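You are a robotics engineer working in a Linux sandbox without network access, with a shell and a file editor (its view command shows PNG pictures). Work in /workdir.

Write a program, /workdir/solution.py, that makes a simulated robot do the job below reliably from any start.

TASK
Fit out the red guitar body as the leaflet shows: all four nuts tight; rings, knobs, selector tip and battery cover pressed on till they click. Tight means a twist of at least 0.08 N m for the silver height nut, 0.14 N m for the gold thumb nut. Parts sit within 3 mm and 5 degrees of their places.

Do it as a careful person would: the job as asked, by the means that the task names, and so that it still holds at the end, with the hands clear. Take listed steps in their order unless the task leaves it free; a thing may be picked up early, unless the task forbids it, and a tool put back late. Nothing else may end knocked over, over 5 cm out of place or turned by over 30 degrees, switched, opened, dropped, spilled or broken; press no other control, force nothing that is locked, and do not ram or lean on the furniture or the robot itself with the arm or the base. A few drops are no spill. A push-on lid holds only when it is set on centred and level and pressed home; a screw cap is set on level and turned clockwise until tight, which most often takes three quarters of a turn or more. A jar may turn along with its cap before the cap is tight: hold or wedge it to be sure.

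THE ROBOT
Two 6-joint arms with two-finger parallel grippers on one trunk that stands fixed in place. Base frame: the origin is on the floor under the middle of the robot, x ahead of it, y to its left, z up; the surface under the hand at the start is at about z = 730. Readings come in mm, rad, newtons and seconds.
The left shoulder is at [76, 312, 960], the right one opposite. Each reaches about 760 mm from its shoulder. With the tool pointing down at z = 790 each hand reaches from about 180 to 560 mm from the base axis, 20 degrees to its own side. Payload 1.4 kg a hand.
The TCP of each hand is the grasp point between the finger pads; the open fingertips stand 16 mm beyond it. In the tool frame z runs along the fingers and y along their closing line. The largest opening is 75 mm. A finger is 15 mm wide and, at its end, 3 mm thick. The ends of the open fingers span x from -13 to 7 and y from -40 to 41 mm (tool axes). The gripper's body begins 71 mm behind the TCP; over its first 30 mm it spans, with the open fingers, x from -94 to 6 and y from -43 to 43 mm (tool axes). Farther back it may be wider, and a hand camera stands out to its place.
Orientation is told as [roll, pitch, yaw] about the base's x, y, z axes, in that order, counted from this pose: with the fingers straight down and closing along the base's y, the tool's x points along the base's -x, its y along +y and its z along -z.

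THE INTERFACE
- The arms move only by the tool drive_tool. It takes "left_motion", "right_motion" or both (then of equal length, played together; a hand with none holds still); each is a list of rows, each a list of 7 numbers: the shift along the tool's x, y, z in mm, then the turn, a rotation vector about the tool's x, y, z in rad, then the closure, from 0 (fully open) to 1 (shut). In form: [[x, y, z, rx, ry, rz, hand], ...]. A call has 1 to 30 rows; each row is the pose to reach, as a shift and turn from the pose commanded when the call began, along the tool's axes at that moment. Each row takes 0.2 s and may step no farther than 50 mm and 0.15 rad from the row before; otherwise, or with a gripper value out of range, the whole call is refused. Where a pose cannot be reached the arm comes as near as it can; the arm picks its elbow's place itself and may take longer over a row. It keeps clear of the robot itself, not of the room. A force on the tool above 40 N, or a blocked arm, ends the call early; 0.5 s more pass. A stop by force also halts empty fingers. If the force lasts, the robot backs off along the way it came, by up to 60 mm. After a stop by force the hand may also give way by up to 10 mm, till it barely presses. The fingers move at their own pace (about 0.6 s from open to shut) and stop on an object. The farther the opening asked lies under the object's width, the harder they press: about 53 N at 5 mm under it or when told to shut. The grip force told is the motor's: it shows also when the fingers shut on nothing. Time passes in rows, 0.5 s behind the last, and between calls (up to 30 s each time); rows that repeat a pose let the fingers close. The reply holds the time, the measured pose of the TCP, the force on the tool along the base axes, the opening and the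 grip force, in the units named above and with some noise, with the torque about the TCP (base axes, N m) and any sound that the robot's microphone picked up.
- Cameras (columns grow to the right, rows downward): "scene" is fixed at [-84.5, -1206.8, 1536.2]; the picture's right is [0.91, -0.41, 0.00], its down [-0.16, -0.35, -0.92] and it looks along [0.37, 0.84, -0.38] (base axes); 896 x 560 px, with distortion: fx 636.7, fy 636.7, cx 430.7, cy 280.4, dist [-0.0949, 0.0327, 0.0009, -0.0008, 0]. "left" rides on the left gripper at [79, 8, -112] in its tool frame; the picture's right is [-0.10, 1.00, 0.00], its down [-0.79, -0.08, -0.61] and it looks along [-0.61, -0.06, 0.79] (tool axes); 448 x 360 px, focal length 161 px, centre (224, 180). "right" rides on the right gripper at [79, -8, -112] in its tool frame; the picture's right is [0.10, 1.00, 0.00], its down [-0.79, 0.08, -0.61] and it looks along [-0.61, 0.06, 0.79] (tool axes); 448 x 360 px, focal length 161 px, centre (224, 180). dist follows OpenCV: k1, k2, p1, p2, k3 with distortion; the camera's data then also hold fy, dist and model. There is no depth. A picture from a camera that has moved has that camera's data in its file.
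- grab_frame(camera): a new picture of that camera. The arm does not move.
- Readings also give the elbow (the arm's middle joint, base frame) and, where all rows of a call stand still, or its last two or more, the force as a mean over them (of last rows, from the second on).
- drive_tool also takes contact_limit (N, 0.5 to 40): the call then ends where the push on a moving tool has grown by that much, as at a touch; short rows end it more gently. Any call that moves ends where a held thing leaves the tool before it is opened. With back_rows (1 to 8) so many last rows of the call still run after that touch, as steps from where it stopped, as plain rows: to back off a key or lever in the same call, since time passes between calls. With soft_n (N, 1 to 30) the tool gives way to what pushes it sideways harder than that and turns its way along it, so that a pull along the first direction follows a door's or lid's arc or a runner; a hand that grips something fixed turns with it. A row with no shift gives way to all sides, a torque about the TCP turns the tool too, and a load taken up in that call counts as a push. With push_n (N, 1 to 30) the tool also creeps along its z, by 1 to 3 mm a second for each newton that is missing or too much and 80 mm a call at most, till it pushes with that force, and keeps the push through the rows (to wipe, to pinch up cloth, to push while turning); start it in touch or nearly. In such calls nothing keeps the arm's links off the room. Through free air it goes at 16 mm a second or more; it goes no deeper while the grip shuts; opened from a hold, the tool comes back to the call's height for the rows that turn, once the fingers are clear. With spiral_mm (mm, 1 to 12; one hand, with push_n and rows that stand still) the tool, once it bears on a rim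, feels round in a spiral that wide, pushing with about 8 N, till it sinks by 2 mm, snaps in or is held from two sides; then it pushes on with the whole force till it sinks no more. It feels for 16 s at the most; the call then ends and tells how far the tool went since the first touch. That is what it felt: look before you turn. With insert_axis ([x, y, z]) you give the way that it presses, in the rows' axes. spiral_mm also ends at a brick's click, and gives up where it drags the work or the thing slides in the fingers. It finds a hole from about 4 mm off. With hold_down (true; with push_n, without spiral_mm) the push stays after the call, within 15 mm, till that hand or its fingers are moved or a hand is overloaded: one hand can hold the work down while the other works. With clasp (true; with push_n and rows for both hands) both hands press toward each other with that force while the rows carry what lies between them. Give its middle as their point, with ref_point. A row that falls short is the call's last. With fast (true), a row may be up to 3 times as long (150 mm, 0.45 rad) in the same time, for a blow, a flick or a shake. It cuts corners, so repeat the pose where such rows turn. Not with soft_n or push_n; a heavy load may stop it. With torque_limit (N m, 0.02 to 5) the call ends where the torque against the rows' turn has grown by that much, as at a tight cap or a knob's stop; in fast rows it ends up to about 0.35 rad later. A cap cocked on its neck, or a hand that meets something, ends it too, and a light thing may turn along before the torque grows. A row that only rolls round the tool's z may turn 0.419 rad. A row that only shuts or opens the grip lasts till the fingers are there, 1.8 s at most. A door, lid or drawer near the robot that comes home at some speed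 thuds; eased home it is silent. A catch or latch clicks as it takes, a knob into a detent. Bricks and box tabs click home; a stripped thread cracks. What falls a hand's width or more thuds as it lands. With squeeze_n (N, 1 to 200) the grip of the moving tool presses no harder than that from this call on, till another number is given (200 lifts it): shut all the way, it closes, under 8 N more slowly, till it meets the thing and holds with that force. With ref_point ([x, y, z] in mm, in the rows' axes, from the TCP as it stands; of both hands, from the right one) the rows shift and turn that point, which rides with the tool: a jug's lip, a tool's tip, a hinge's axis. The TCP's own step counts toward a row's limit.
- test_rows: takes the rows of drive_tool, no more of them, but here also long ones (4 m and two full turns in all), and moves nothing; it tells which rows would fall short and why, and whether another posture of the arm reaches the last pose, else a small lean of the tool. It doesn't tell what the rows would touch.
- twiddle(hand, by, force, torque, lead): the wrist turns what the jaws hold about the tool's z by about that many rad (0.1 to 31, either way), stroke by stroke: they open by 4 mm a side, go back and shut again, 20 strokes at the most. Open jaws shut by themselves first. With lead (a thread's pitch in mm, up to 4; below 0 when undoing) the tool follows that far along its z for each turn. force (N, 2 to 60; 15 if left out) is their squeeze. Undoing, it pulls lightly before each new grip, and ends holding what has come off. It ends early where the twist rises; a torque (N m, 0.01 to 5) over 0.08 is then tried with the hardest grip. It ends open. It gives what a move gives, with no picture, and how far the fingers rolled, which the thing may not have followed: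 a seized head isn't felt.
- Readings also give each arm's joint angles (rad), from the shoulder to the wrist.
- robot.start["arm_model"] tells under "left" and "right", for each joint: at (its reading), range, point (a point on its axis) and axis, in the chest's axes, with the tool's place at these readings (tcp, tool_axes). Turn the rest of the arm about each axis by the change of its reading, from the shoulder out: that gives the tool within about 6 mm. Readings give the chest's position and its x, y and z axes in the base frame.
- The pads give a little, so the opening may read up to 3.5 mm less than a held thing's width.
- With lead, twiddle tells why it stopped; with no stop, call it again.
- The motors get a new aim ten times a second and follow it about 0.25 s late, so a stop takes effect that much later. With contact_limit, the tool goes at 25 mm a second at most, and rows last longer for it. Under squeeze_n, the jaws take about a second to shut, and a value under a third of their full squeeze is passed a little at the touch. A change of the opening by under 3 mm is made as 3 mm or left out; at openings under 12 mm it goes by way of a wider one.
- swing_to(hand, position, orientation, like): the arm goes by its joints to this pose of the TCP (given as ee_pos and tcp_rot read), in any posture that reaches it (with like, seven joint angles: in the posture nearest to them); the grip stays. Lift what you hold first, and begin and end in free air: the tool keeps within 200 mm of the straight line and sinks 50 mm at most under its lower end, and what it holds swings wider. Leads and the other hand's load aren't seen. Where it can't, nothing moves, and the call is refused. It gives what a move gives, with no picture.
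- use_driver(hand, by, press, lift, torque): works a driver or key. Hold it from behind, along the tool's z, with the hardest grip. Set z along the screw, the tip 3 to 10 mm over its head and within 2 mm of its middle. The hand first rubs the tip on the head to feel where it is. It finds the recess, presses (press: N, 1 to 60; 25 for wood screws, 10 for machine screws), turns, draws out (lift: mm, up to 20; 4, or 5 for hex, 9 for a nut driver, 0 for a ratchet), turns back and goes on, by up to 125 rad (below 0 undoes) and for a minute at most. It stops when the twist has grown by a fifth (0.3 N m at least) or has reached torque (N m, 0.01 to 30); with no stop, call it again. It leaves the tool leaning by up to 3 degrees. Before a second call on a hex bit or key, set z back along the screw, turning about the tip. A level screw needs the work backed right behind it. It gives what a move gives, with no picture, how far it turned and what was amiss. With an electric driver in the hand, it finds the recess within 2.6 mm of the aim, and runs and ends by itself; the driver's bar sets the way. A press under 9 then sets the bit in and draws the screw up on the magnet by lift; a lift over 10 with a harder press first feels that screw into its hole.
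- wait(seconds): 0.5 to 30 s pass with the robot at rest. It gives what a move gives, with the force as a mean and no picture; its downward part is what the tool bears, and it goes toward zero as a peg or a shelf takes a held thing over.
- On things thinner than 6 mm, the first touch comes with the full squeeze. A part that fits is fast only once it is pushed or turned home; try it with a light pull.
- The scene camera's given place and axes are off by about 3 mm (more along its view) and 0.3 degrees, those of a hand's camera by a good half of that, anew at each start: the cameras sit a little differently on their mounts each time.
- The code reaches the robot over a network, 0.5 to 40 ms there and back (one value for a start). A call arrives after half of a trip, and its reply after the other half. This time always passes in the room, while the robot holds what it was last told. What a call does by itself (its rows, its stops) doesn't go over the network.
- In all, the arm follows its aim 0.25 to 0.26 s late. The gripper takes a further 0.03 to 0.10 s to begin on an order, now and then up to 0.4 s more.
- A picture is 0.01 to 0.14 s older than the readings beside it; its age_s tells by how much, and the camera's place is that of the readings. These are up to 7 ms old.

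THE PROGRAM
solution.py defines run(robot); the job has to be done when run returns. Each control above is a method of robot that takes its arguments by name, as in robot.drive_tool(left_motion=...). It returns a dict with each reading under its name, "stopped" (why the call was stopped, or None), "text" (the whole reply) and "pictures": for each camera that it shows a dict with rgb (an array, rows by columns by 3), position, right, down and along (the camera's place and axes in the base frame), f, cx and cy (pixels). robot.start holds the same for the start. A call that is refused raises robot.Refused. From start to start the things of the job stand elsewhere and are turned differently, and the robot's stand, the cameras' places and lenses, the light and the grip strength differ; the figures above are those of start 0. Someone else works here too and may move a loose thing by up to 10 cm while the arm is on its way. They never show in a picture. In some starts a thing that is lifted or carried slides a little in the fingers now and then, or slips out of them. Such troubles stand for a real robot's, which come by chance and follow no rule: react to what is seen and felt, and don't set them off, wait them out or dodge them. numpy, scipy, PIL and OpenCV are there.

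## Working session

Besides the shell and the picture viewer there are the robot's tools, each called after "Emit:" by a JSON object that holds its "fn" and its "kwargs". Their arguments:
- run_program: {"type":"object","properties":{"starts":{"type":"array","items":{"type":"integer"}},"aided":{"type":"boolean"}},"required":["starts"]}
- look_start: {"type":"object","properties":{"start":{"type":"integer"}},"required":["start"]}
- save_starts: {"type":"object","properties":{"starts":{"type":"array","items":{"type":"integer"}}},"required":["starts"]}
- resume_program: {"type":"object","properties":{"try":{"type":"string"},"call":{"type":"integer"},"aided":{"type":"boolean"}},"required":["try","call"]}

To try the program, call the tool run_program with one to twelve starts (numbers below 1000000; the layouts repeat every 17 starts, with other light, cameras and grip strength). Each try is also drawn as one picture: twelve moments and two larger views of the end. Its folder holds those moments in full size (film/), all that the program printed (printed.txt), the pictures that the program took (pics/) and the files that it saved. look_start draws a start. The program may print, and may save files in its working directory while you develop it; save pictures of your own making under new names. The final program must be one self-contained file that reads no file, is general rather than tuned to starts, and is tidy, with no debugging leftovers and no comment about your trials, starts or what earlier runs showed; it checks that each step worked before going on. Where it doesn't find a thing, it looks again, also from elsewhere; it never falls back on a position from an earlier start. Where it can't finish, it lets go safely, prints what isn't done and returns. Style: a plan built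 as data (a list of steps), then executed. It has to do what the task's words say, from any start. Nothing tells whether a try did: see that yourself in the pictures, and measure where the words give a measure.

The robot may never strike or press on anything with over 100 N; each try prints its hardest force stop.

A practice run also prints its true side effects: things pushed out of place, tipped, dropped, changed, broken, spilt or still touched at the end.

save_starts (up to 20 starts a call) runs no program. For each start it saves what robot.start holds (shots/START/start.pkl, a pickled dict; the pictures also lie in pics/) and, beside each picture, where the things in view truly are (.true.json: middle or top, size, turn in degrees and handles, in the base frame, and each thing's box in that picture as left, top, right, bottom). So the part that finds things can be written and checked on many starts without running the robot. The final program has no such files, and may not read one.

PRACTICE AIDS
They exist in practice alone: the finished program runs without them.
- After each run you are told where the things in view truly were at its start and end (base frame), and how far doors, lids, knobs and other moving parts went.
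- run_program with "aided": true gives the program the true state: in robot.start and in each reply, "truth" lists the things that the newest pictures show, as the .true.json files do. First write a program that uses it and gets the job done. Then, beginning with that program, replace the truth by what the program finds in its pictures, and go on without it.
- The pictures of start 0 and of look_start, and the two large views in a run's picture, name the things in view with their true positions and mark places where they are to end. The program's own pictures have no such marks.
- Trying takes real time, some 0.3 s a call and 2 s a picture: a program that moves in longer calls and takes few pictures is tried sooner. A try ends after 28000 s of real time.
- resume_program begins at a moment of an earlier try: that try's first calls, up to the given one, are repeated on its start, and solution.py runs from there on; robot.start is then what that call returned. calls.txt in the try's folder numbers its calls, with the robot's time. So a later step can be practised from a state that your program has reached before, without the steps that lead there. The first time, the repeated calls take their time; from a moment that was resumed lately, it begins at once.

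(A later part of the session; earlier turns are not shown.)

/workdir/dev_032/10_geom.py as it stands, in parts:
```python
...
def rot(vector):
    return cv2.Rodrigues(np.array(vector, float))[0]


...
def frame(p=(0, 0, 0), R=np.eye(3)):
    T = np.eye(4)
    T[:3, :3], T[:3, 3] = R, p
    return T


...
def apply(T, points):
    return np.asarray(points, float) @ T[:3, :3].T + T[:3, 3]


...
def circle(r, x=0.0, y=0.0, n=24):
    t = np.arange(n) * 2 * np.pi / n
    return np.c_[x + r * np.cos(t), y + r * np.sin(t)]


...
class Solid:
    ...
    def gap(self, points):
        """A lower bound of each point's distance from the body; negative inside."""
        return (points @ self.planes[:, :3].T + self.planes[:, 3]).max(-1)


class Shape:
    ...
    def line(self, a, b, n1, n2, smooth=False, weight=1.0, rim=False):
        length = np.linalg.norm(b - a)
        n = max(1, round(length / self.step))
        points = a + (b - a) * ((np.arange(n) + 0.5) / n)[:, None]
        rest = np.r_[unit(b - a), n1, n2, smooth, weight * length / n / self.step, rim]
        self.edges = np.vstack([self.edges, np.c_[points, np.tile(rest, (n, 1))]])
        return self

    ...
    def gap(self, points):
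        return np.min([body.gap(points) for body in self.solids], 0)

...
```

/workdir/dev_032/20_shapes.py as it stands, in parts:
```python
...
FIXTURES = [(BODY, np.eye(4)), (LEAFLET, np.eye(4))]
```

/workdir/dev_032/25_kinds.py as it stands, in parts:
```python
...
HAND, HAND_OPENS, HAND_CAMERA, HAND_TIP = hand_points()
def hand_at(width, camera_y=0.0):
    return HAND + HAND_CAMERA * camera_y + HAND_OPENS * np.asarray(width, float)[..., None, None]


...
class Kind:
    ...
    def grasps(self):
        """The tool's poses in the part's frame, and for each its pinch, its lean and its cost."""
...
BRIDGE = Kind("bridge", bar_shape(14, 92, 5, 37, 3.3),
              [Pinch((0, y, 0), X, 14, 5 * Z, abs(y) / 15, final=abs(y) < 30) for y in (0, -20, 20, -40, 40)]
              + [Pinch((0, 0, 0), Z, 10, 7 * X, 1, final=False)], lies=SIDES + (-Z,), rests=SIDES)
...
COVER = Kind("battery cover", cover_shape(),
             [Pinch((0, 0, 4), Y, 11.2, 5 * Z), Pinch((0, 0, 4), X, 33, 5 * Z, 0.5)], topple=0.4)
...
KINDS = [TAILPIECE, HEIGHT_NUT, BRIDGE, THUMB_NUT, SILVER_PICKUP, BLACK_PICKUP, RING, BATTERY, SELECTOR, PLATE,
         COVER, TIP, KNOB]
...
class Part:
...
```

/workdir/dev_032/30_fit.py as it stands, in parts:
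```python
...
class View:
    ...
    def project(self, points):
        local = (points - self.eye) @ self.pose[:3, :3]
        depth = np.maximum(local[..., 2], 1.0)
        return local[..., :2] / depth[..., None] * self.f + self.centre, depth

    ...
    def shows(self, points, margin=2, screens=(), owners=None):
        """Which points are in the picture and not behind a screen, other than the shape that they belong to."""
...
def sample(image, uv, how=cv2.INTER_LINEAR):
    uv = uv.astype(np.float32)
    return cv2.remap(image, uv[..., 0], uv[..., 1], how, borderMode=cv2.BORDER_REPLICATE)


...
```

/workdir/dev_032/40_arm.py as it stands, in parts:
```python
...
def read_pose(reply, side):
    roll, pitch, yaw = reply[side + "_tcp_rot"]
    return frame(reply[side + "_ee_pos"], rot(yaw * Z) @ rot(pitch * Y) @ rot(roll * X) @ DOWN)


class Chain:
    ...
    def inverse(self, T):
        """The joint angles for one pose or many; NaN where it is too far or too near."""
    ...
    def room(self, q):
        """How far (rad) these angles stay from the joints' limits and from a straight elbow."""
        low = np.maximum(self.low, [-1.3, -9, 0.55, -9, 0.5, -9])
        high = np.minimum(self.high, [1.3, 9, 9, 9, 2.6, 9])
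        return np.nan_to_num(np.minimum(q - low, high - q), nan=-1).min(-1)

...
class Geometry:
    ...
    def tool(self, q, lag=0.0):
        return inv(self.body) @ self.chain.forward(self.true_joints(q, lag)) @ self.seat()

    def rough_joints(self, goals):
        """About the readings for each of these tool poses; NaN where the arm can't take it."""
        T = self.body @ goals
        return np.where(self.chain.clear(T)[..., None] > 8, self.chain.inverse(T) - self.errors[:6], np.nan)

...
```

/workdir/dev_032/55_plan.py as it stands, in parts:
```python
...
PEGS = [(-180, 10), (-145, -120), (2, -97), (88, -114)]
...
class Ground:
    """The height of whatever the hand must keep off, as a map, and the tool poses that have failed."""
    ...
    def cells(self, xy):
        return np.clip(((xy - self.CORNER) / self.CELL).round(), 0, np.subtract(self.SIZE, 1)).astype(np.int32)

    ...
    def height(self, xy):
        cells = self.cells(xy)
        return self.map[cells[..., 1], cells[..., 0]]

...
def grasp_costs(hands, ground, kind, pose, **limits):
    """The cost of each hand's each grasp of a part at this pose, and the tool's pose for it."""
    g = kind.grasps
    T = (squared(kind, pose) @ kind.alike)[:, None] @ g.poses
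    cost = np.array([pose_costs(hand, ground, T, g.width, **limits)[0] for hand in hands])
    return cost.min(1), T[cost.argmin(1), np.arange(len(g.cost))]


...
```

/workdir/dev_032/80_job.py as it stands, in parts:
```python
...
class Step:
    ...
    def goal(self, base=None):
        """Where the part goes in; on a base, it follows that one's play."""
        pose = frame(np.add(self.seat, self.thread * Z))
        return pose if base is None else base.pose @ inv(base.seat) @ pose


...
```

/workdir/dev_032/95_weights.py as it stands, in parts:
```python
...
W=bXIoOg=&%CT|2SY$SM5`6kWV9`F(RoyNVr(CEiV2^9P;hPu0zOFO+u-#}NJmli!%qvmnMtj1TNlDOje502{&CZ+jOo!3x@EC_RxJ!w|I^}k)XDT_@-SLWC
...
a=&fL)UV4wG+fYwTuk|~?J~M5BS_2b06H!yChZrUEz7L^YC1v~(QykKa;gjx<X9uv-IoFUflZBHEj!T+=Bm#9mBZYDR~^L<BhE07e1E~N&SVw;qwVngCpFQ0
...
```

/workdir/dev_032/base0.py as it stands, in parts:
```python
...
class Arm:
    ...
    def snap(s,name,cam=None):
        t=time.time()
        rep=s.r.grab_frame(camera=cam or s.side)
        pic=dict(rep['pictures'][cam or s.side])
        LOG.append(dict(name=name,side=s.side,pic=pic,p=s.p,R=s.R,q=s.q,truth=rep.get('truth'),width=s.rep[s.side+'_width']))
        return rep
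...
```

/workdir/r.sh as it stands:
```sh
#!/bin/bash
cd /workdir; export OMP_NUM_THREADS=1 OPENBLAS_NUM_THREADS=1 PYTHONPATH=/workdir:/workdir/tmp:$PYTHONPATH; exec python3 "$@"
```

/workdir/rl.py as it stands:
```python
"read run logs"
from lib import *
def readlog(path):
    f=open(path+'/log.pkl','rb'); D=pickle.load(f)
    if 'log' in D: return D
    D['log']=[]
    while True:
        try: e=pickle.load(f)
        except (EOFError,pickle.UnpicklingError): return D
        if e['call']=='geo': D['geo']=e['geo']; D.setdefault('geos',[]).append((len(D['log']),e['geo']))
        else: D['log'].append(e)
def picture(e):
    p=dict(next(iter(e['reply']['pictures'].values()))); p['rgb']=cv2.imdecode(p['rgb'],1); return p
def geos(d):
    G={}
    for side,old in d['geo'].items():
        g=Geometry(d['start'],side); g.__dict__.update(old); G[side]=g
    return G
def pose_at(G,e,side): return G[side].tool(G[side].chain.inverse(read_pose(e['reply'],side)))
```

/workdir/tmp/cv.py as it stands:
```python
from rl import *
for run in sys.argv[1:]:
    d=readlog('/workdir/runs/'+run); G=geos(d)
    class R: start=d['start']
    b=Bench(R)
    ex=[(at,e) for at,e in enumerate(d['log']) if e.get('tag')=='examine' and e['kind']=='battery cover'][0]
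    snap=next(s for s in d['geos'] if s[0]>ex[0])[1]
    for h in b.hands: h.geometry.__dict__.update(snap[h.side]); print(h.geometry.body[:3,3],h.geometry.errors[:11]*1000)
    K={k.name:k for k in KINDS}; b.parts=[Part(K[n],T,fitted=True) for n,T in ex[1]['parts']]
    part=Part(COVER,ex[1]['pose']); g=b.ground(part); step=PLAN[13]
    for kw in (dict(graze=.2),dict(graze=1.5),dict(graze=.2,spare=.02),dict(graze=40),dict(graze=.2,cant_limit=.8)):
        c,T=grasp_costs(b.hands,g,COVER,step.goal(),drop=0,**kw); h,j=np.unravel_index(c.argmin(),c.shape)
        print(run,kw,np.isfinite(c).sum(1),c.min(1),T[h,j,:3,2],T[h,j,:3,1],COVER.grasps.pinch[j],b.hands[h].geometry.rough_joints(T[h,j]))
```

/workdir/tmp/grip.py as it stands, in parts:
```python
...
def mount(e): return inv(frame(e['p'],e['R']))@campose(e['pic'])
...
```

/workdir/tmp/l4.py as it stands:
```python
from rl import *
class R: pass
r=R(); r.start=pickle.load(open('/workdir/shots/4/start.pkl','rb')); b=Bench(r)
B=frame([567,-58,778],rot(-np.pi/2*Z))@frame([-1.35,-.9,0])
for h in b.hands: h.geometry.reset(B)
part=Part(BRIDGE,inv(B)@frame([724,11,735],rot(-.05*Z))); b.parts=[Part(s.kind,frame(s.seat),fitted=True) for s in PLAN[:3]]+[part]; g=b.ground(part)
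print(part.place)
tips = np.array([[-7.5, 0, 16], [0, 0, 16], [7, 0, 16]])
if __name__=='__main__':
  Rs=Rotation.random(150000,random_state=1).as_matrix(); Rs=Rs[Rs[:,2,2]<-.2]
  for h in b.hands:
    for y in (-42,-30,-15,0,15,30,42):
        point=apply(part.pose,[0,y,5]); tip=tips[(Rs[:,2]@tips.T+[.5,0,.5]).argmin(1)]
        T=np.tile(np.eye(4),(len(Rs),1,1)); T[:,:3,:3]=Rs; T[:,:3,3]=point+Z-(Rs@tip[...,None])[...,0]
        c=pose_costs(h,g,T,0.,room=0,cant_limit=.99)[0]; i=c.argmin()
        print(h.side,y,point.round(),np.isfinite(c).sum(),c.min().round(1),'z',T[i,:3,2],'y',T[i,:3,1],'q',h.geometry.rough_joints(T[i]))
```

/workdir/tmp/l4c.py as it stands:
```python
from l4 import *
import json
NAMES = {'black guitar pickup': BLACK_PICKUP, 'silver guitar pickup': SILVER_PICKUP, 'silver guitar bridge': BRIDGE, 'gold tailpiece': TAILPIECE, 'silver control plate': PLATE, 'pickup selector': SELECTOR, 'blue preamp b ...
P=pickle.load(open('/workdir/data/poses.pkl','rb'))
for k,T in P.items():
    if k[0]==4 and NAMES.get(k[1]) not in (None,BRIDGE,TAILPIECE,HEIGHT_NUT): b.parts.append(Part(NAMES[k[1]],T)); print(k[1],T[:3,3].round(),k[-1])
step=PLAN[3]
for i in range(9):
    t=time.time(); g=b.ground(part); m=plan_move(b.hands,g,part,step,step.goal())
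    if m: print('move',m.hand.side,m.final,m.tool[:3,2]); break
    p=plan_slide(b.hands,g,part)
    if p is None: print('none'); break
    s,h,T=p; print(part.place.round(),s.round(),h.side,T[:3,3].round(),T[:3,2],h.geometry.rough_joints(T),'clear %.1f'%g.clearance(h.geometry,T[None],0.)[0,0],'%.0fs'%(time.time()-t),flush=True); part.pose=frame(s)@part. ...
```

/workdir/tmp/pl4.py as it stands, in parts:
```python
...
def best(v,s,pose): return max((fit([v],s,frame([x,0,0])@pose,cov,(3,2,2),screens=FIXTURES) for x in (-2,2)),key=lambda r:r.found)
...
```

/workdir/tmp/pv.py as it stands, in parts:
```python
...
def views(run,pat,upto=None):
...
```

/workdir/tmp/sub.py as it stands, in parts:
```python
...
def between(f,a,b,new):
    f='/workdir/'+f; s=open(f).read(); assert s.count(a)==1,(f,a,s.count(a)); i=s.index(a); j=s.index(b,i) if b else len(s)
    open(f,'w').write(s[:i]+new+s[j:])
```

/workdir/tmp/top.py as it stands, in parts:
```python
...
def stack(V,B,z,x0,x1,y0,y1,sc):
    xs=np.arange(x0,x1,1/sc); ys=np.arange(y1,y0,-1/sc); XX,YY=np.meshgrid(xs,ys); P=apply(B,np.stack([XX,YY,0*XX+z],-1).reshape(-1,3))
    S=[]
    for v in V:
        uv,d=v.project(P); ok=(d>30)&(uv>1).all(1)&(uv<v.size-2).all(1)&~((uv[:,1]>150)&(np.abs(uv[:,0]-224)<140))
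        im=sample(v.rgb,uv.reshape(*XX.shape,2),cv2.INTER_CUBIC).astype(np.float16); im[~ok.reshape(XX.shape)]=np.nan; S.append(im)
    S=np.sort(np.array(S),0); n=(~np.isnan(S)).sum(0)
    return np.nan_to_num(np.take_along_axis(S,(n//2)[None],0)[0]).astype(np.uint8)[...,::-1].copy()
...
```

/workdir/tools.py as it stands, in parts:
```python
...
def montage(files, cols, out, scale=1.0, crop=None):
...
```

View /workdir/tmp/a.png

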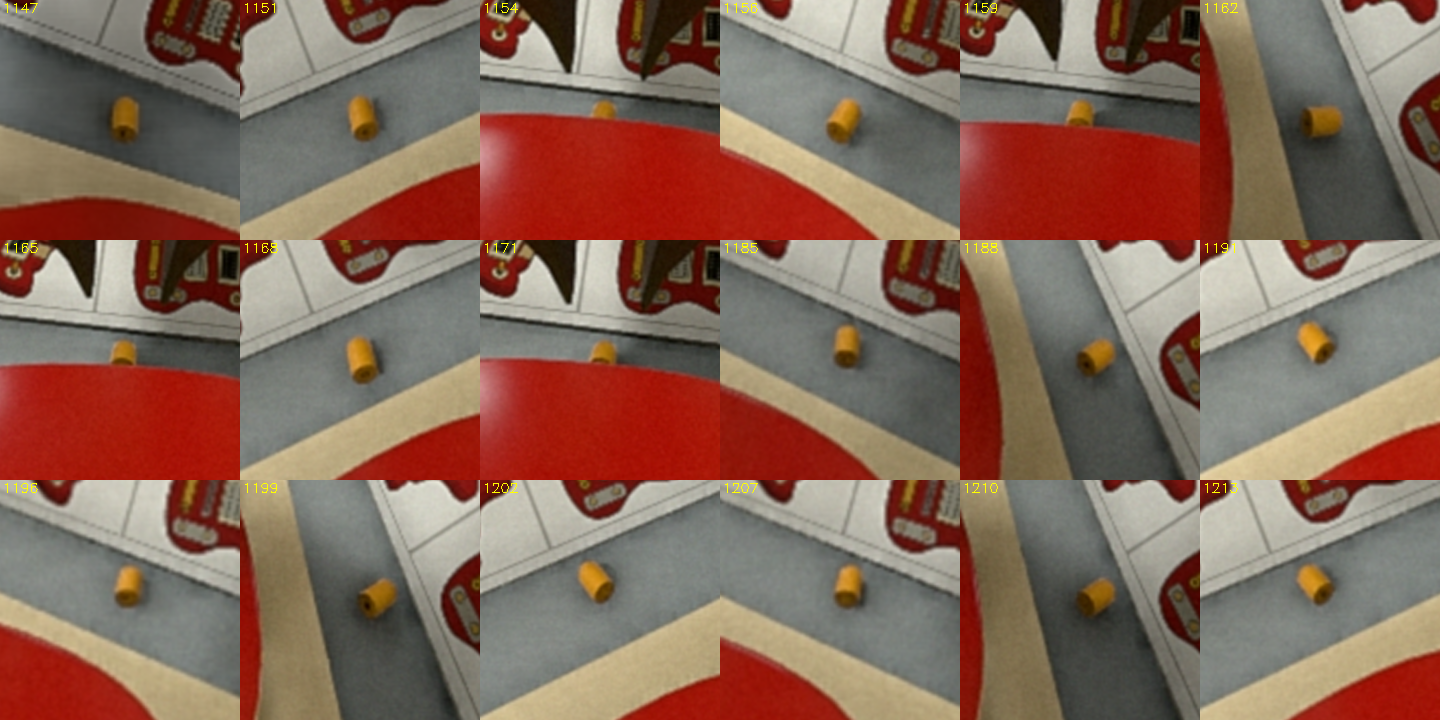

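```bash
cd /workdir && cat >> tmp/cv.py <<'EOF'
    c,T=grasp_costs(b.hands,g,COVER,step.goal(),drop=0,graze=40); h=0
    for j in np.flatnonzero(np.isfinite(c[0])):
        for w in (COVER.grasps.width[j],COVER.grasps.width[j]+9):
            P=apply(T[h,j],hand_at(w,b.hands[0].geometry.mount[1,3])); i,k=g.cells(P[:,:2]).T; gap=P[:,2]-g.maps[HAND_TIP,k,i]; m=gap.argmin()
            print('   ',c[0,j].round(1),T[h,j,:3,2],T[h,j,:3,3],w,'gap %.1f'%gap[m],HAND[m],P[m],'room %.2f'%b.hands[0].chain.room(b.hands[0].geometry.rough_joints(T[h,j])))
    print([(n,T[:3,3].round(1).tolist()) for n,T in ex[1]['parts']])
EOF
./r.sh tmp/cv.py 032_start157 032_start174 | grep -v graze
```

```text
[566.82 -57.89 773.6 ] [   0.28   -4.28    0.2   -17.92   -1.63   -6.79    0.79    1.37    8.26   21.35 -305.3 ]
[558.33 -50.77 774.87] [  -0.55  -10.13   -3.18   13.62  -26.64  -19.36    1.29    1.83    5.52   24.92 -274.96]
    254.0 [ 0.    0.92 -0.38] [-88.2   77.68  18.98] 33.0 gap -39.5 [ 72.  15. -98.] [-112.82  -40.41  -10.04] room 0.54
    254.0 [ 0.    0.92 -0.38] [-88.2   77.68  18.98] 42.0 gap -39.5 [ 72.  15. -98.] [-112.82  -40.41  -10.04] room 0.54
    242.0 [ 0.    0.92 -0.38] [-88.2   78.44  20.82] 33.0 gap -37.7 [ 72.  15. -98.] [-112.82  -39.65   -8.19] room 0.54
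    242.0 [ 0.    0.92 -0.38] [-88.2   78.44  20.82] 42.0 gap -37.7 [ 72.  15. -98.] [-112.82  -39.65   -8.19] room 0.54
    137.4 [ 0.    0.87 -0.5 ] [-88.2   79.58  21.2 ] 33.0 gap -21.7 [ 72.  15. -98.] [-112.82  -41.29    7.84] room 0.59
    137.4 [ 0.    0.87 -0.5 ] [-88.2   79.58  21.2 ] 42.0 gap -21.7 [ 72.  15. -98.] [-112.82  -41.29    7.84] room 0.59
    128.5 [ 0.    0.87 -0.5 ] [-88.2   79.21  22.56] 33.0 gap -20.3 [ 72.  15. -98.] [-112.82  -41.66    9.21] room 0.59
    128.5 [ 0.    0.87 -0.5 ] [-88.2   79.21  22.56] 42.0 gap -20.3 [ 72.  15. -98.] [-112.82  -41.66    9.21] room 0.59
    36.0 [ 0.    0.79 -0.61] [-88.2   81.43  20.88] 33.0 gap -6.1 [ 72.  15. -98.] [-112.82  -40.15   23.42] room 0.44
    36.0 [ 0.    0.79 -0.61] [-88.2   81.43  20.88] 42.0 gap -6.1 [ 72.  15. -98.] [-112.82  -40.15   23.42] room 0.44
    22.9 [ 0.    0.79 -0.61] [-88.2   80.45  22.89] 33.0 gap -4.1 [ 72.  15. -98.] [-112.82  -41.13   25.43] room 0.44
    22.9 [ 0.    0.79 -0.61] [-88.2   80.45  22.89] 42.0 gap -4.1 [ 72.  15. -98.] [-112.82  -41.13   25.43] room 0.44
[('height nut', [-79.3, 37.0, 6.0]), ('height nut', [-79.3, -37.0, 6.0]), ('tailpiece', [-126.5, 0.0, 9.0]), ('thumb nut', [-126.5, 41.0, 22.0]), ('thumb nut', [-126.5, -41.0, 22.0]), ('silver pickup', [-28.9, -0.2, -1.0]), ('black pickup', [48.1, -0.2, -1.0]), ('ring', [-28.9, -0.2, 4.0]), ('ring', [48.1, -0.2, 4.0]), ('battery', [-88.5, 88.0, -14.0]), ('selector', [66.9, -77.3, 5.0]), ('control plate', [-94.6, -83.5, 2.0])]
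[565.31 -58.38 774.82] [   0.27  -12.6     8.55  -16.65   -1.4    -6.27    1.3    -0.23   10.21   21.29 -287.91]
[559.1  -52.93 774.94] [  -0.55  -11.04    5.99   12.68  -24.58  -16.25    1.31    0.24    6.93   26.05 -320.15]
    208.5 [ 0.    0.92 -0.38] [-88.2   77.68  18.98] 33.0 gap -32.5 [ 72. -15. -98.] [-80.47 -40.41 -10.04] room 0.54
    208.5 [ 0.    0.92 -0.38] [-88.2   77.68  18.98] 42.0 gap -32.5 [ 72. -15. -98.] [-80.47 -40.41 -10.04] room 0.54
    196.5 [ 0.    0.92 -0.38] [-88.2   78.44  20.82] 33.0 gap -30.7 [ 72. -15. -98.] [-80.47 -39.65  -8.19] room 0.54
    196.5 [ 0.    0.92 -0.38] [-88.2   78.44  20.82] 42.0 gap -30.7 [ 72. -15. -98.] [-80.47 -39.65  -8.19] room 0.54
    91.9 [ 0.    0.87 -0.5 ] [-88.2   79.58  21.2 ] 33.0 gap -14.7 [ 72. -15. -98.] [-80.47 -41.29   7.84] room 0.59
    91.9 [ 0.    0.87 -0.5 ] [-88.2   79.58  21.2 ] 42.0 gap -14.7 [ 72. -15. -98.] [-80.47 -41.29   7.84] room 0.59
    83.0 [ 0.    0.87 -0.5 ] [-88.2   79.21  22.56] 33.0 gap -13.3 [ 72. -15. -98.] [-80.47 -41.66   9.21] room 0.58
    83.0 [ 0.    0.87 -0.5 ] [-88.2   79.21  22.56] 42.0 gap -13.3 [ 72. -15. -98.] [-80.47 -41.66   9.21] room 0.58
    3.8 [ 0.    0.79 -0.61] [-88.2   81.43  20.88] 33.0 gap 0.9 [ 72. -15. -98.] [-80.47 -40.15  23.42] room 0.44
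    3.8 [ 0.    0.79 -0.61] [-88.2   81.43  20.88] 42.0 gap 0.9 [ 72. -15. -98.] [-80.47 -40.15  23.42] room 0.44
    3.8 [ 0.    0.79 -0.61] [-88.2   80.45  22.89] 33.0 gap 2.9 [ 72. -15. -98.] [-80.47 -41.13  25.43] room 0.45
    3.8 [ 0.    0.79 -0.61] [-88.2   80.45  22.89] 42.0 gap 2.9 [ 72. -15. -98.] [-80.47 -41.13  25.43] room 0.45
[('height nut', [-79.3, 37.0, 6.0]), ('height nut', [-79.3, -37.0, 6.0]), ('tailpiece', [-126.5, 0.0, 9.0]), ('thumb nut', [-126.5, 41.0, 22.0]), ('thumb nut', [-126.5, -41.0, 22.0]), ('silver pickup', [-29.1, 0.0, -1.0]), ('black pickup', [48.0, -0.3, -1.0]), ('ring', [-29.1, 0.0, 4.0]), ('ring', [48.0, -0.3, 4.0]), ('battery', [-88.5, 88.0, -14.0]), ('selector', [65.8, -78.3, 5.0]), ('control plate', [-94.3, -83.5, 2.0])]
```

```bash
cd /workdir && cat > tmp/sl.py <<'EOF'
"sl.py RUN step : hand clearance along the calls of each slide"
from rl import *
import re
d=readlog('/workdir/runs/'+sys.argv[1]); G=geos(d); on=False; n=0; left=0; last=[]
K={k.name:k for k in KINDS}
for at,e in enumerate(d['log']):
    if e.get('tag')=='say' and not e['text'].startswith(' '): on=bool(re.match(sys.argv[2],e['text']))
    if not on: continue
    if e.get('tag')=='examine': ex=e
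    if e.get('tag')=='say' and e['text'].startswith('  slide'):
        n+=1; left=12; print(e['text']); g=Ground([Part(K[k],T,fitted=True) for k,T in ex['parts']]); snap=next(s for s in d['geos'] if s[0]>at)[1]
        if n>int(sys.argv[3]): break
    if left and e['call']=='drive_tool':
        left-=1; side='left' if 'left_motion' in e['args'] else 'right'; geo=G[side]; geo.__dict__.update(snap[side]); q=geo.chain.inverse(read_pose(e['reply'],side)); T=geo.tool(q)
        P=apply(T,hand_at(0.,geo.mount[1,3])); gap=P[:,2]-g.height(P[:,:2]); i,k=g.cells(P[:,:2]).T; g2=P[:,2]-g.maps[HAND_TIP+2,k,i]; m=gap.argmin(); m2=g2.argmin()
        print(e['n'],'tip',apply(T,[0,0,16]).round(1),'z',T[:3,2],'y',T[:3,1],'F',e['reply'][side+'_ft_force'],'gap %.1f'%gap[m],HAND[m],P[m].round(),'ample %.1f'%g2[m2],HAND[m2],P[m2].round())
EOF
./r.sh tmp/sl.py 032_start174 bridge 2 | cut -c1-250
```

```text
  slide by [-70.   0.   0.] left tilt 57
749 tip [-109.4  147.1   84.4] z [ 0.52  0.63 -0.58] y [-0.62  0.74  0.25] F [-7.9, 2.0, 0.0] gap 97.2 [  8. -10. -21.] [-127.  115.   97.] ample 93.2 [  8. -10. -21.] [-127.  115.   97.]
750 tip [-103.6  156.2    6.3] z [ 0.67  0.5  -0.55] y [-0.15  0.82  0.56] F [-4.6, 1.1, -0.3] gap 39.4 [-20. -44. -66.] [-138.   74.   39.] ample 18.1 [  8. -44. -66.] [-158.   82.   22.]
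753 tip [-105.6  158.7  -15.5] z [ 0.68  0.51 -0.53] y [-0.14  0.8   0.58] F [-0.7, 0.5, -0.8] gap 14.5 [-20. -44. -66.] [-141.   75.   15.] ample -6.7 [  8. -44. -66.] [-161.   84.   -3.]
754 tip [-105.1  160.9   -9.7] z [ 0.68  0.51 -0.53] y [-0.14  0.8   0.59] F [-5.6, 1.1, 1.2] gap 20.1 [-20. -44. -66.] [-140.   78.   20.] ample -1.2 [  8. -44. -66.] [-160.   87.    3.]
755 tip [-105.   159.6  -16.3] z [ 0.68  0.5  -0.53] y [-0.14  0.8   0.58] F [0.7, -0.8, -0.3] gap 14.4 [-20. -44. -66.] [-140.   77.   14.] ample -6.9 [  8. -44. -66.] [-160.   85.   -3.]
756 tip [-101.7  161.7  -14.3] z [ 0.68  0.51 -0.53] y [-0.15  0.8   0.58] F [6.7, -1.1, -0.2] gap 15.9 [-20. -44. -66.] [-137.   78.   16.] ample -5.5 [  8. -44. -66.] [-157.   87.   -1.]
757 tip [-105.3  157.1  -22.3] z [ 0.68  0.5  -0.54] y [-0.14  0.8   0.58] F [3.7, -0.1, -1.9] gap 8.7 [-20. -44. -66.] [-140.   74.    9.] ample -12.6 [  8. -44. -66.] [-160.   83.   -9.]
758 tip [-105.6  162.6  -21.1] z [ 0.68  0.51 -0.53] y [-0.15  0.79  0.59] F [-11.4, 4.0, 2.4] gap 8.3 [-20. -44. -66.] [-140.   79.    8.] ample -12.8 [  8. -44. -66.] [-161.   88.   -9.]
759 tip [-105.3  158.6  -27. ] z [ 0.68  0.51 -0.53] y [-0.15  0.81  0.57] F [5.8, 0.1, 8.5] gap 4.1 [-20. -44. -66.] [-140.   75.    4.] ample -17.4 [  8. -44. -66.] [-160.   84.  -13.]
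760 tip [-140.9  156.5  -39.3] z [ 0.67  0.5  -0.55] y [-0.14  0.81  0.57] F [9.4, -4.8, -1.7] gap 2.0 [ 7.  -5.2 -7. ] [-161.  143.  -34.] ample -5.2 [ 7. -4.  6.] [-152.  150.  -40.]
761 tip [-171.9  154.   -38.2] z [ 0.68  0.49 -0.54] y [-0.13  0.81  0.57] F [12.4, -6.5, -1.7] gap -0.5 [ 7.  -4.6  0. ] [-187.  145.  -36.] ample -4.2 [ 7. -4.  6.] [-183.  148.  -39.]
762 tip [-169.2  154.     7.4] z [ 0.69  0.49 -0.54] y [-0.13  0.81  0.58] F [10.3, -0.5, -2.5] gap 45.0 [ 7.  -4.6  0. ] [-185.  145.    9.] ample 41.4 [ 7. -4.  6.] [-181.  148.    6.]
  slide by [-150.    0.    0.] left tilt 57
784 tip [-109.6  155.9    6.1] z [ 0.66  0.5  -0.55] y [-0.15  0.81  0.56] F [-0.7, -0.3, -0.4] gap 38.9 [-20. -44. -66.] [-143.   73.   39.] ample 17.7 [  8. -44. -66.] [-163.   81.   22.]
787 tip [-105.1  161.8  -17. ] z [ 0.68  0.51 -0.53] y [-0.15  0.8   0.58] F [1.7, 0.8, -0.2] gap 13.2 [-20. -44. -66.] [-140.   78.   13.] ample -8.0 [  8. -44. -66.] [-160.   87.   -4.]
788 tip [-106.3  159.2  -23.7] z [ 0.67  0.51 -0.54] y [-0.15  0.81  0.57] F [3.4, -0.6, -1.4] gap 7.7 [-20. -44. -66.] [-141.   76.    8.] ample -13.6 [  8. -44. -66.] [-161.   85.  -10.]
789 tip [-104.6  161.6  -13.7] z [ 0.68  0.52 -0.53] y [-0.15  0.79  0.59] F [-8.8, 2.9, 0.8] gap 15.9 [-20. -44. -66.] [-139.   78.   16.] ample -5.3 [  8. -44. -66.] [-159.   87.   -1.]
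790 tip [-106.   158.2  -22.4] z [ 0.67  0.51 -0.54] y [-0.15  0.8   0.58] F [6.4, -1.9, -1.6] gap 8.5 [-20. -44. -66.] [-140.   75.    9.] ample -12.7 [  8. -44. -66.] [-161.   84.   -9.]
791 tip [-105.   162.8  -20.5] z [ 0.68  0.52 -0.52] y [-0.15  0.79  0.59] F [-10.3, 2.5, 1.9] gap 8.5 [-20. -44. -66.] [-139.   79.    9.] ample -12.6 [  8. -44. -66.] [-159.   88.   -9.]
792 tip [-104.7  158.6  -25.8] z [ 0.67  0.51 -0.54] y [-0.15  0.8   0.58] F [-2.8, 1.2, 8.4] gap 5.1 [-20. -44. -66.] [-139.   75.    5.] ample -16.2 [  8. -44. -66.] [-159.   84.  -12.]
793 tip [-142.8  156.1  -39.2] z [ 0.67  0.51 -0.54] y [-0.14  0.8   0.58] F [9.7, -5.9, -1.8] gap 2.0 [ 7.  -5.2 -7. ] [-162.  142.  -34.] ample -5.2 [ 7. -4.  6.] [-154.  150.  -40.]
794 tip [-175.9  153.7  -37.8] z [ 0.68  0.49 -0.54] y [-0.14  0.81  0.57] F [11.5, -5.1, -2.3] gap -0.0 [ 7.  -4.6  0. ] [-191.  144.  -36.] ample -6.1 [ 7.  -3.4 11. ] [-184.  151.  -41.]
795 tip [-222.1  153.3  -36.9] z [ 0.68  0.49 -0.55] y [-0.15  0.82  0.56] F [9.3, -2.7, -0.8] gap 0.9 [ 7.  -4.6  0. ] [-237.  144.  -35.] ample -5.3 [ 7.  -3.4 11. ] [-230.  150.  -40.]
796 tip [-258.2  155.   -38.5] z [ 0.67  0.5  -0.55] y [-0.15  0.82  0.56] F [-10.9, -2.3, 7.8] gap -0.7 [ 7.  -4.6  0. ] [-273.  145.  -37.] ample -4.5 [ 7. -4.  6.] [-269.  149.  -40.]
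797 tip [-254.1  155.5    9. ] z [ 0.68  0.5  -0.54] y [-0.14  0.81  0.57] F [0.5, -0.8, -3.5] gap 46.7 [ 7.  -4.6  0. ] [-269.  146.   11.] ample 43.0 [ 7. -4.  6.] [-265.  149.    8.]
  slide by [-150.    0.    0.] left tilt 63
```

```bash
cd /workdir && cat > tmp/k1.py <<'EOF'
from sub import *
between('dev/25_kinds.py','    finger = [(x, y, 16, 1)','    camera = ((58','''    finger = [(x, y, 16, 1) for x in (-7.5, -2.5, 2.5, 7) for y in (0, 2.5)]
    finger += [(x, y, z, 1) for back, outer, z in ((-10.5, 3.4, 11), (-13.5, 4, 6), (-17, 4.6, 0), (-22, 5.2, -7))
               for x in (back, 7) for y in (0, outer)]
    finger += [(x, y, z, 0) for back, outer, z in ((-36, 10, -21), (-50, 15, -35), (-92, 20, -50), (-92, 25, -64))
               for x, y in ((back, 0), (back, outer / 2), (back / 2, outer * 0.7), (8, 0), (8, outer))]
    finger += [(8, y, z, 0) for outer, z in ((7.5, -14), (12.5, -28), (17.5, -42)) for y in (0, outer)]
    points = [(x, side * y, z, side / 2, 0, tip) for x, y, z, tip in finger for side in (-1, 1)]
    body = [(x, -66) for x in (-94, -70, -45, -20, 8)] + [(-94, -101), (8, -101)]
    points += [(x, y, z, 0, 0, 0) for x, z in body for y in np.linspace(-44, 44, 6)]
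    rim = [(x, -66) for x in (-82, -57, -32, -11, -2)] + [(8, -78), (8, -90)]
    points += [(x, y, z, 0, 0, 0) for x, z in rim for y in (-44, 44)]
    points += [(8, y, -66, 0, 0, 0) for y in (-35, -18, 18, 35)]
''')
EOF
./r.sh tmp/k1.py; cat > tmp/l4g.py <<'EOF'
from l4 import *
print(len(HAND))
for y in (160,170,180):
  for yaw in (-30,-20,-10,0,10,20,30):
    row=[]
    for x in range(-420,421,60):
        P=frame([x,y,-43],rot(np.radians(90+yaw)*Z)); c=(grasp_costs(b.hands,g,BRIDGE,P,graze=3)[0]+BRIDGE.grasps.cost).min()
        row.append('%5.1f'%c if np.isfinite(c) else '    .')
    print(y,'%3d'%yaw,' '.join(row))
EOF
./r.sh tmp/l4g.py; python3 -c "
import cv2
im=cv2.imread('runs/032_start174/film.png'); print(im.shape)"; ls runs/032_start174/film | head -20
```

```text
[-67.65 157.9  -43.  ]
184
160 -30     .     .     .     .     .     .     .     .     .     .     .     .     .     .     .
160 -20     .     .     .     .     .     .     .     .     .     .     .     .     .     .     .
160 -10     .     .     .     .     .     .     .     .     .     .     .     .     .     .     .
160   0     .     .     .     .     .     .     .     .     .     .     .     .     .     .     .
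160  10     .     .     .     .     .     .     .     .     .     .     .     .     .     .     .
160  20     .     .     .     .     .     .     .     .     .     .     .     .     .     .     .
160  30     .     .     .     .     .     .     .     .     .     .     .     .     .     .     .
170 -30     .     .     .     .     .     .     .     .     .     .     .     .     .     .     .
170 -20     .     .     .     .     .     .     .     .     .     .     .     .     .     .     .
170 -10     .     .     .     .     .     .     .     .     .     .     .     .     .     .     .
170   0     .     .     .     .     .     .     .     .     .     .     .     .     .     .     .
170  10     .     .     .     .     .     .     .     .     .     .     .     .     .     .     .
170  20     .     .     .     .     .     .     .     .     .     .     .     .     .     .     .
170  30     .     .     .     .     .     .     .     .     .     .     .     .     .     .     .
180 -30     .     .     .     .     .     .     .     .     .     .     .     .     .     .     .
180 -20     .     .     .     .     .     .     .     .     .     .     .     .     .     .     .
180 -10     .     .     .     .     .     .     .     .     .     .     .     .     .     .     .
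180   0     .     .     .     .     .     .     .     .     .     .     .     .     .     .     .
180  10     .     .     .     .     .     .     .     .     .     .     .     .     .     .     .
180  20     .     .     .     .     .     .     .     .     .     .     .     .     .     .     .
180  30     .     .     .     .     .     .     .     .     .     .     .     .     .     .     .
(1000, 1280, 3)
00_0s.png
01_84s.png
02_215s.png
03_527s.png
04_901s.png
05_1230s.png
06_1683s.png
07_2308s.png
08_2991s.png
09_3681s.png
10_4296s.png
11_4804s.png
```

```bash
cd /workdir && cat > tmp/l4h.py <<'EOF'
from l4 import *
from pv import views
for y in (165,185,205):
  for yaw in (-90,-75,-60,-45,45,60,75):
    row=[]
    for x in range(-420,421,60):
        P=frame([x,y,-43],rot(np.radians(90+yaw)*Z)); c=(grasp_costs(b.hands,g,BRIDGE,P,graze=3)[0]+BRIDGE.grasps.cost).min()
        row.append('%5.1f'%c if np.isfinite(c) else '    .')
    print(y,'%3d'%yaw,' '.join(row))
# plan view of the far side from the survey pictures
vs=views('032_start174','bridge'); xs,ys=np.meshgrid(np.arange(-520,520,.8),np.arange(300,40,-.8)); P=np.stack([xs,ys,np.full_like(xs,-45)],-1); out=np.zeros((*xs.shape,3),np.float32); best=np.zeros(xs.shape)
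for v in vs[::2][:60]:
    ok=v.shows(P.reshape(-1,3),4,FIXTURES[:1]).reshape(xs.shape); r=v.eye-P; w=ok*r[...,2]**1.5/np.linalg.norm(r,axis=2)**3.5; im=sample(v.pixels,v.project(P)[0]); m=w>best; out[m]=im[m]; best[m]=w[m]
out=np.ascontiguousarray(out[...,::-1]).astype(np.uint8)
for x in range(-500,501,100): cv2.putText(out,str(x),(int((x+520)/.8),320),0,.4,(0,255,255),1)
for y in range(100,300,50): cv2.putText(out,str(y),(0,int((300-y)/.8)),0,.4,(0,255,255),1)
cv2.imwrite('tmp/a.png',out)
EOF
./r.sh tmp/l4h.py
```

```text
[-67.65 157.9  -43.  ]
165 -90   6.3   5.5   6.3   6.6     .     .     .     .     .     .   6.8   5.5   6.3   6.6     .
165 -75   6.3   6.3   6.6     .     .     .     .     .     .     .   6.3   6.3   6.6   8.6     .
165 -60   7.1   7.6     .     .     .     .     .     .     .     .   7.0   7.6     .     .     .
165 -45     .     .     .     .     .     .     .     .     .     .     .     .     .     .     .
165  45     .     .     .     .     .     .     .     .     .     .     .     .     .     .     .
165  60   8.1   7.1   7.1   7.3     .     .     .     .     .     .     .     .   7.1   7.3     .
165  75   4.5   6.4   6.3   6.5   7.8     .     .     .     .     .     .   6.4   6.3   6.5   7.8
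185 -90   7.6   6.8   7.6   7.9     .     .     .     .     .     .   8.1   6.8   7.6   7.9     .
185 -75   7.7   7.7   8.0     .     .     .     .     .     .     .   7.7   7.7   8.0     .     .
185 -60   8.8  10.3     .     .     .     .     .     .     .     .   8.8  10.2     .     .     .
185 -45     .     .     .     .     .     .     .     .     .     .     .     .     .     .     .
185  45     .     .     .     .     .     .     .     .     .     .     .     .     .     .     .
185  60  10.2   8.4   8.8   9.0     .     .     .     .     .     .     .     .   8.8   9.0     .
185  75   5.8   7.7   7.7   7.9   9.0     .     .     .     .     .     .   7.7   7.7   7.8   9.0
205 -90   9.0   8.2   8.9   9.3     .     .     .     .     .     .   9.4   8.1   8.9   9.3     .
205 -75   9.0   9.1   9.5     .     .     .     .     .     .     .   9.0   9.1   9.5     .     .
205 -60  10.8     .     .     .     .     .     .     .     .     .  12.0     .     .     .     .
205 -45     .     .     .     .     .     .     .     .     .     .     .     .     .     .     .
205  45     .     .     .     .     .     .     .     .     .     .     .     .     .     .     .
205  60     .     .  10.9  10.8     .     .     .     .     .     .     .     .  10.9  10.8     .
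205  75   7.0   9.1   9.0   9.2  10.2     .     .     .     .     .     .   9.1   9.0   9.2  10.2
```

View /workdir/tmp/a.png

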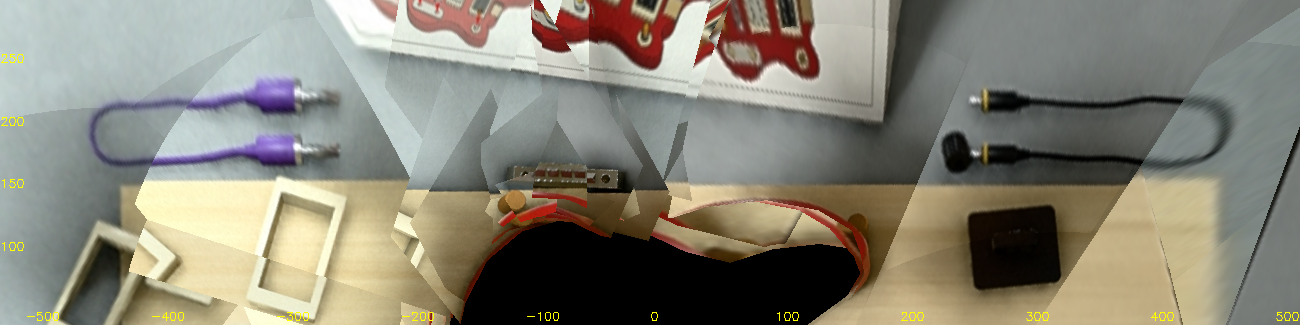

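```bash
cd /workdir && cat > tmp/pg.py <<'EOF'
from pv import *
vs=views('032_start174','bridge'); ims=[]
for p in (np.array([-110,130,-20.]),np.array([160,115,-20.])):
    c=[v for v in vs if v.shows(p[None],15,FIXTURES[:1])[0]]; c.sort(key=lambda v:np.linalg.norm(v.eye-p))
    for v in c[:24:4]:
        im=cv2.resize(v.rgb[...,::-1],None,fx=4,fy=4,interpolation=cv2.INTER_CUBIC); k=cut(im,v,p,80*v.f/v.project(p)[1],4,240); cv2.putText(k,str(v.n),(2,12),0,.45,(0,255,255),1); ims.append(k)
montage(ims,6,'tmp/a.png')
EOF
./r.sh tmp/pg.py; ./r.sh tmp/l4c.py | tail -10
```

```text
blue preamp battery [ -20. -204.  -40.] 0
cream pickup ring [-420.   63.  -32.] 0
cream pickup ring [-232.   86.  -32.] 0
gold thumb nut [-130. -179.  -30.] 0
gold thumb nut [-388. -164.  -30.] 0
orange selector tip [ 194. -146.  -31.] 90
pickup selector [219. -73. -15.] 0
silver control plate [363. -49. -20.] 0
silver guitar pickup [-303.  -31.  -23.] 0
none
```

View /workdir/tmp/a.png

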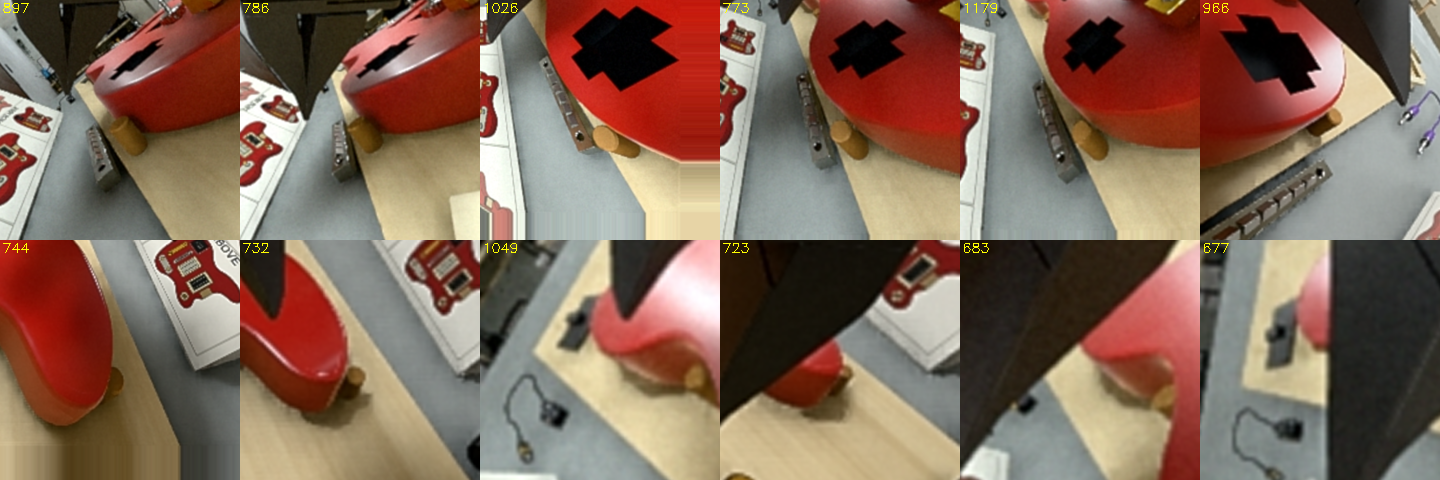

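```bash
cd /workdir && cat > tmp/pg2.py <<'EOF'
from pv import *
vs=views('032_start174','bridge')[:150]+views('032_start166','selector tip')[:60]
xs,ys=np.meshgrid(np.arange(-220,220,.5),np.arange(160,-160,-.5)); P=np.stack([xs,ys,np.full_like(xs,-14)],-1); acc=np.zeros((*xs.shape,3),np.float32); W=np.zeros(xs.shape,np.float32)
vs+=views('032_start174','height nut')[:8]+views('032_start174','selector')[:8]
for v in vs:
    ok=v.shows(P.reshape(-1,3),4,FIXTURES[:1]).reshape(xs.shape); r=v.eye-P; w=ok*(r[...,2]/np.linalg.norm(r,axis=2))**2*(150/np.linalg.norm(r,axis=2))**6; acc+=w[...,None]*sample(v.pixels,v.project(P)[0]); W+=w
out=np.ascontiguousarray((acc/(W[...,None]+1e-9))[...,::-1]).astype(np.uint8)
for x in range(-200,201,50): cv2.putText(out,str(x),(int((x+220)*2),330),0,.4,(0,255,255),1); cv2.line(out,(int((x+220)*2),0),(int((x+220)*2),8),(0,255,255))
for y in range(-150,160,50): cv2.putText(out,str(y),(0,int((160-y)*2)),0,.4,(0,255,255),1)
for x,y in PEGS: cv2.circle(out,(int((x+220)*2),int((160-y)*2)),16,(0,255,0))
cv2.imwrite('tmp/a.png',out)
EOF
./r.sh tmp/pg2.py
```

```text
(no output)
```

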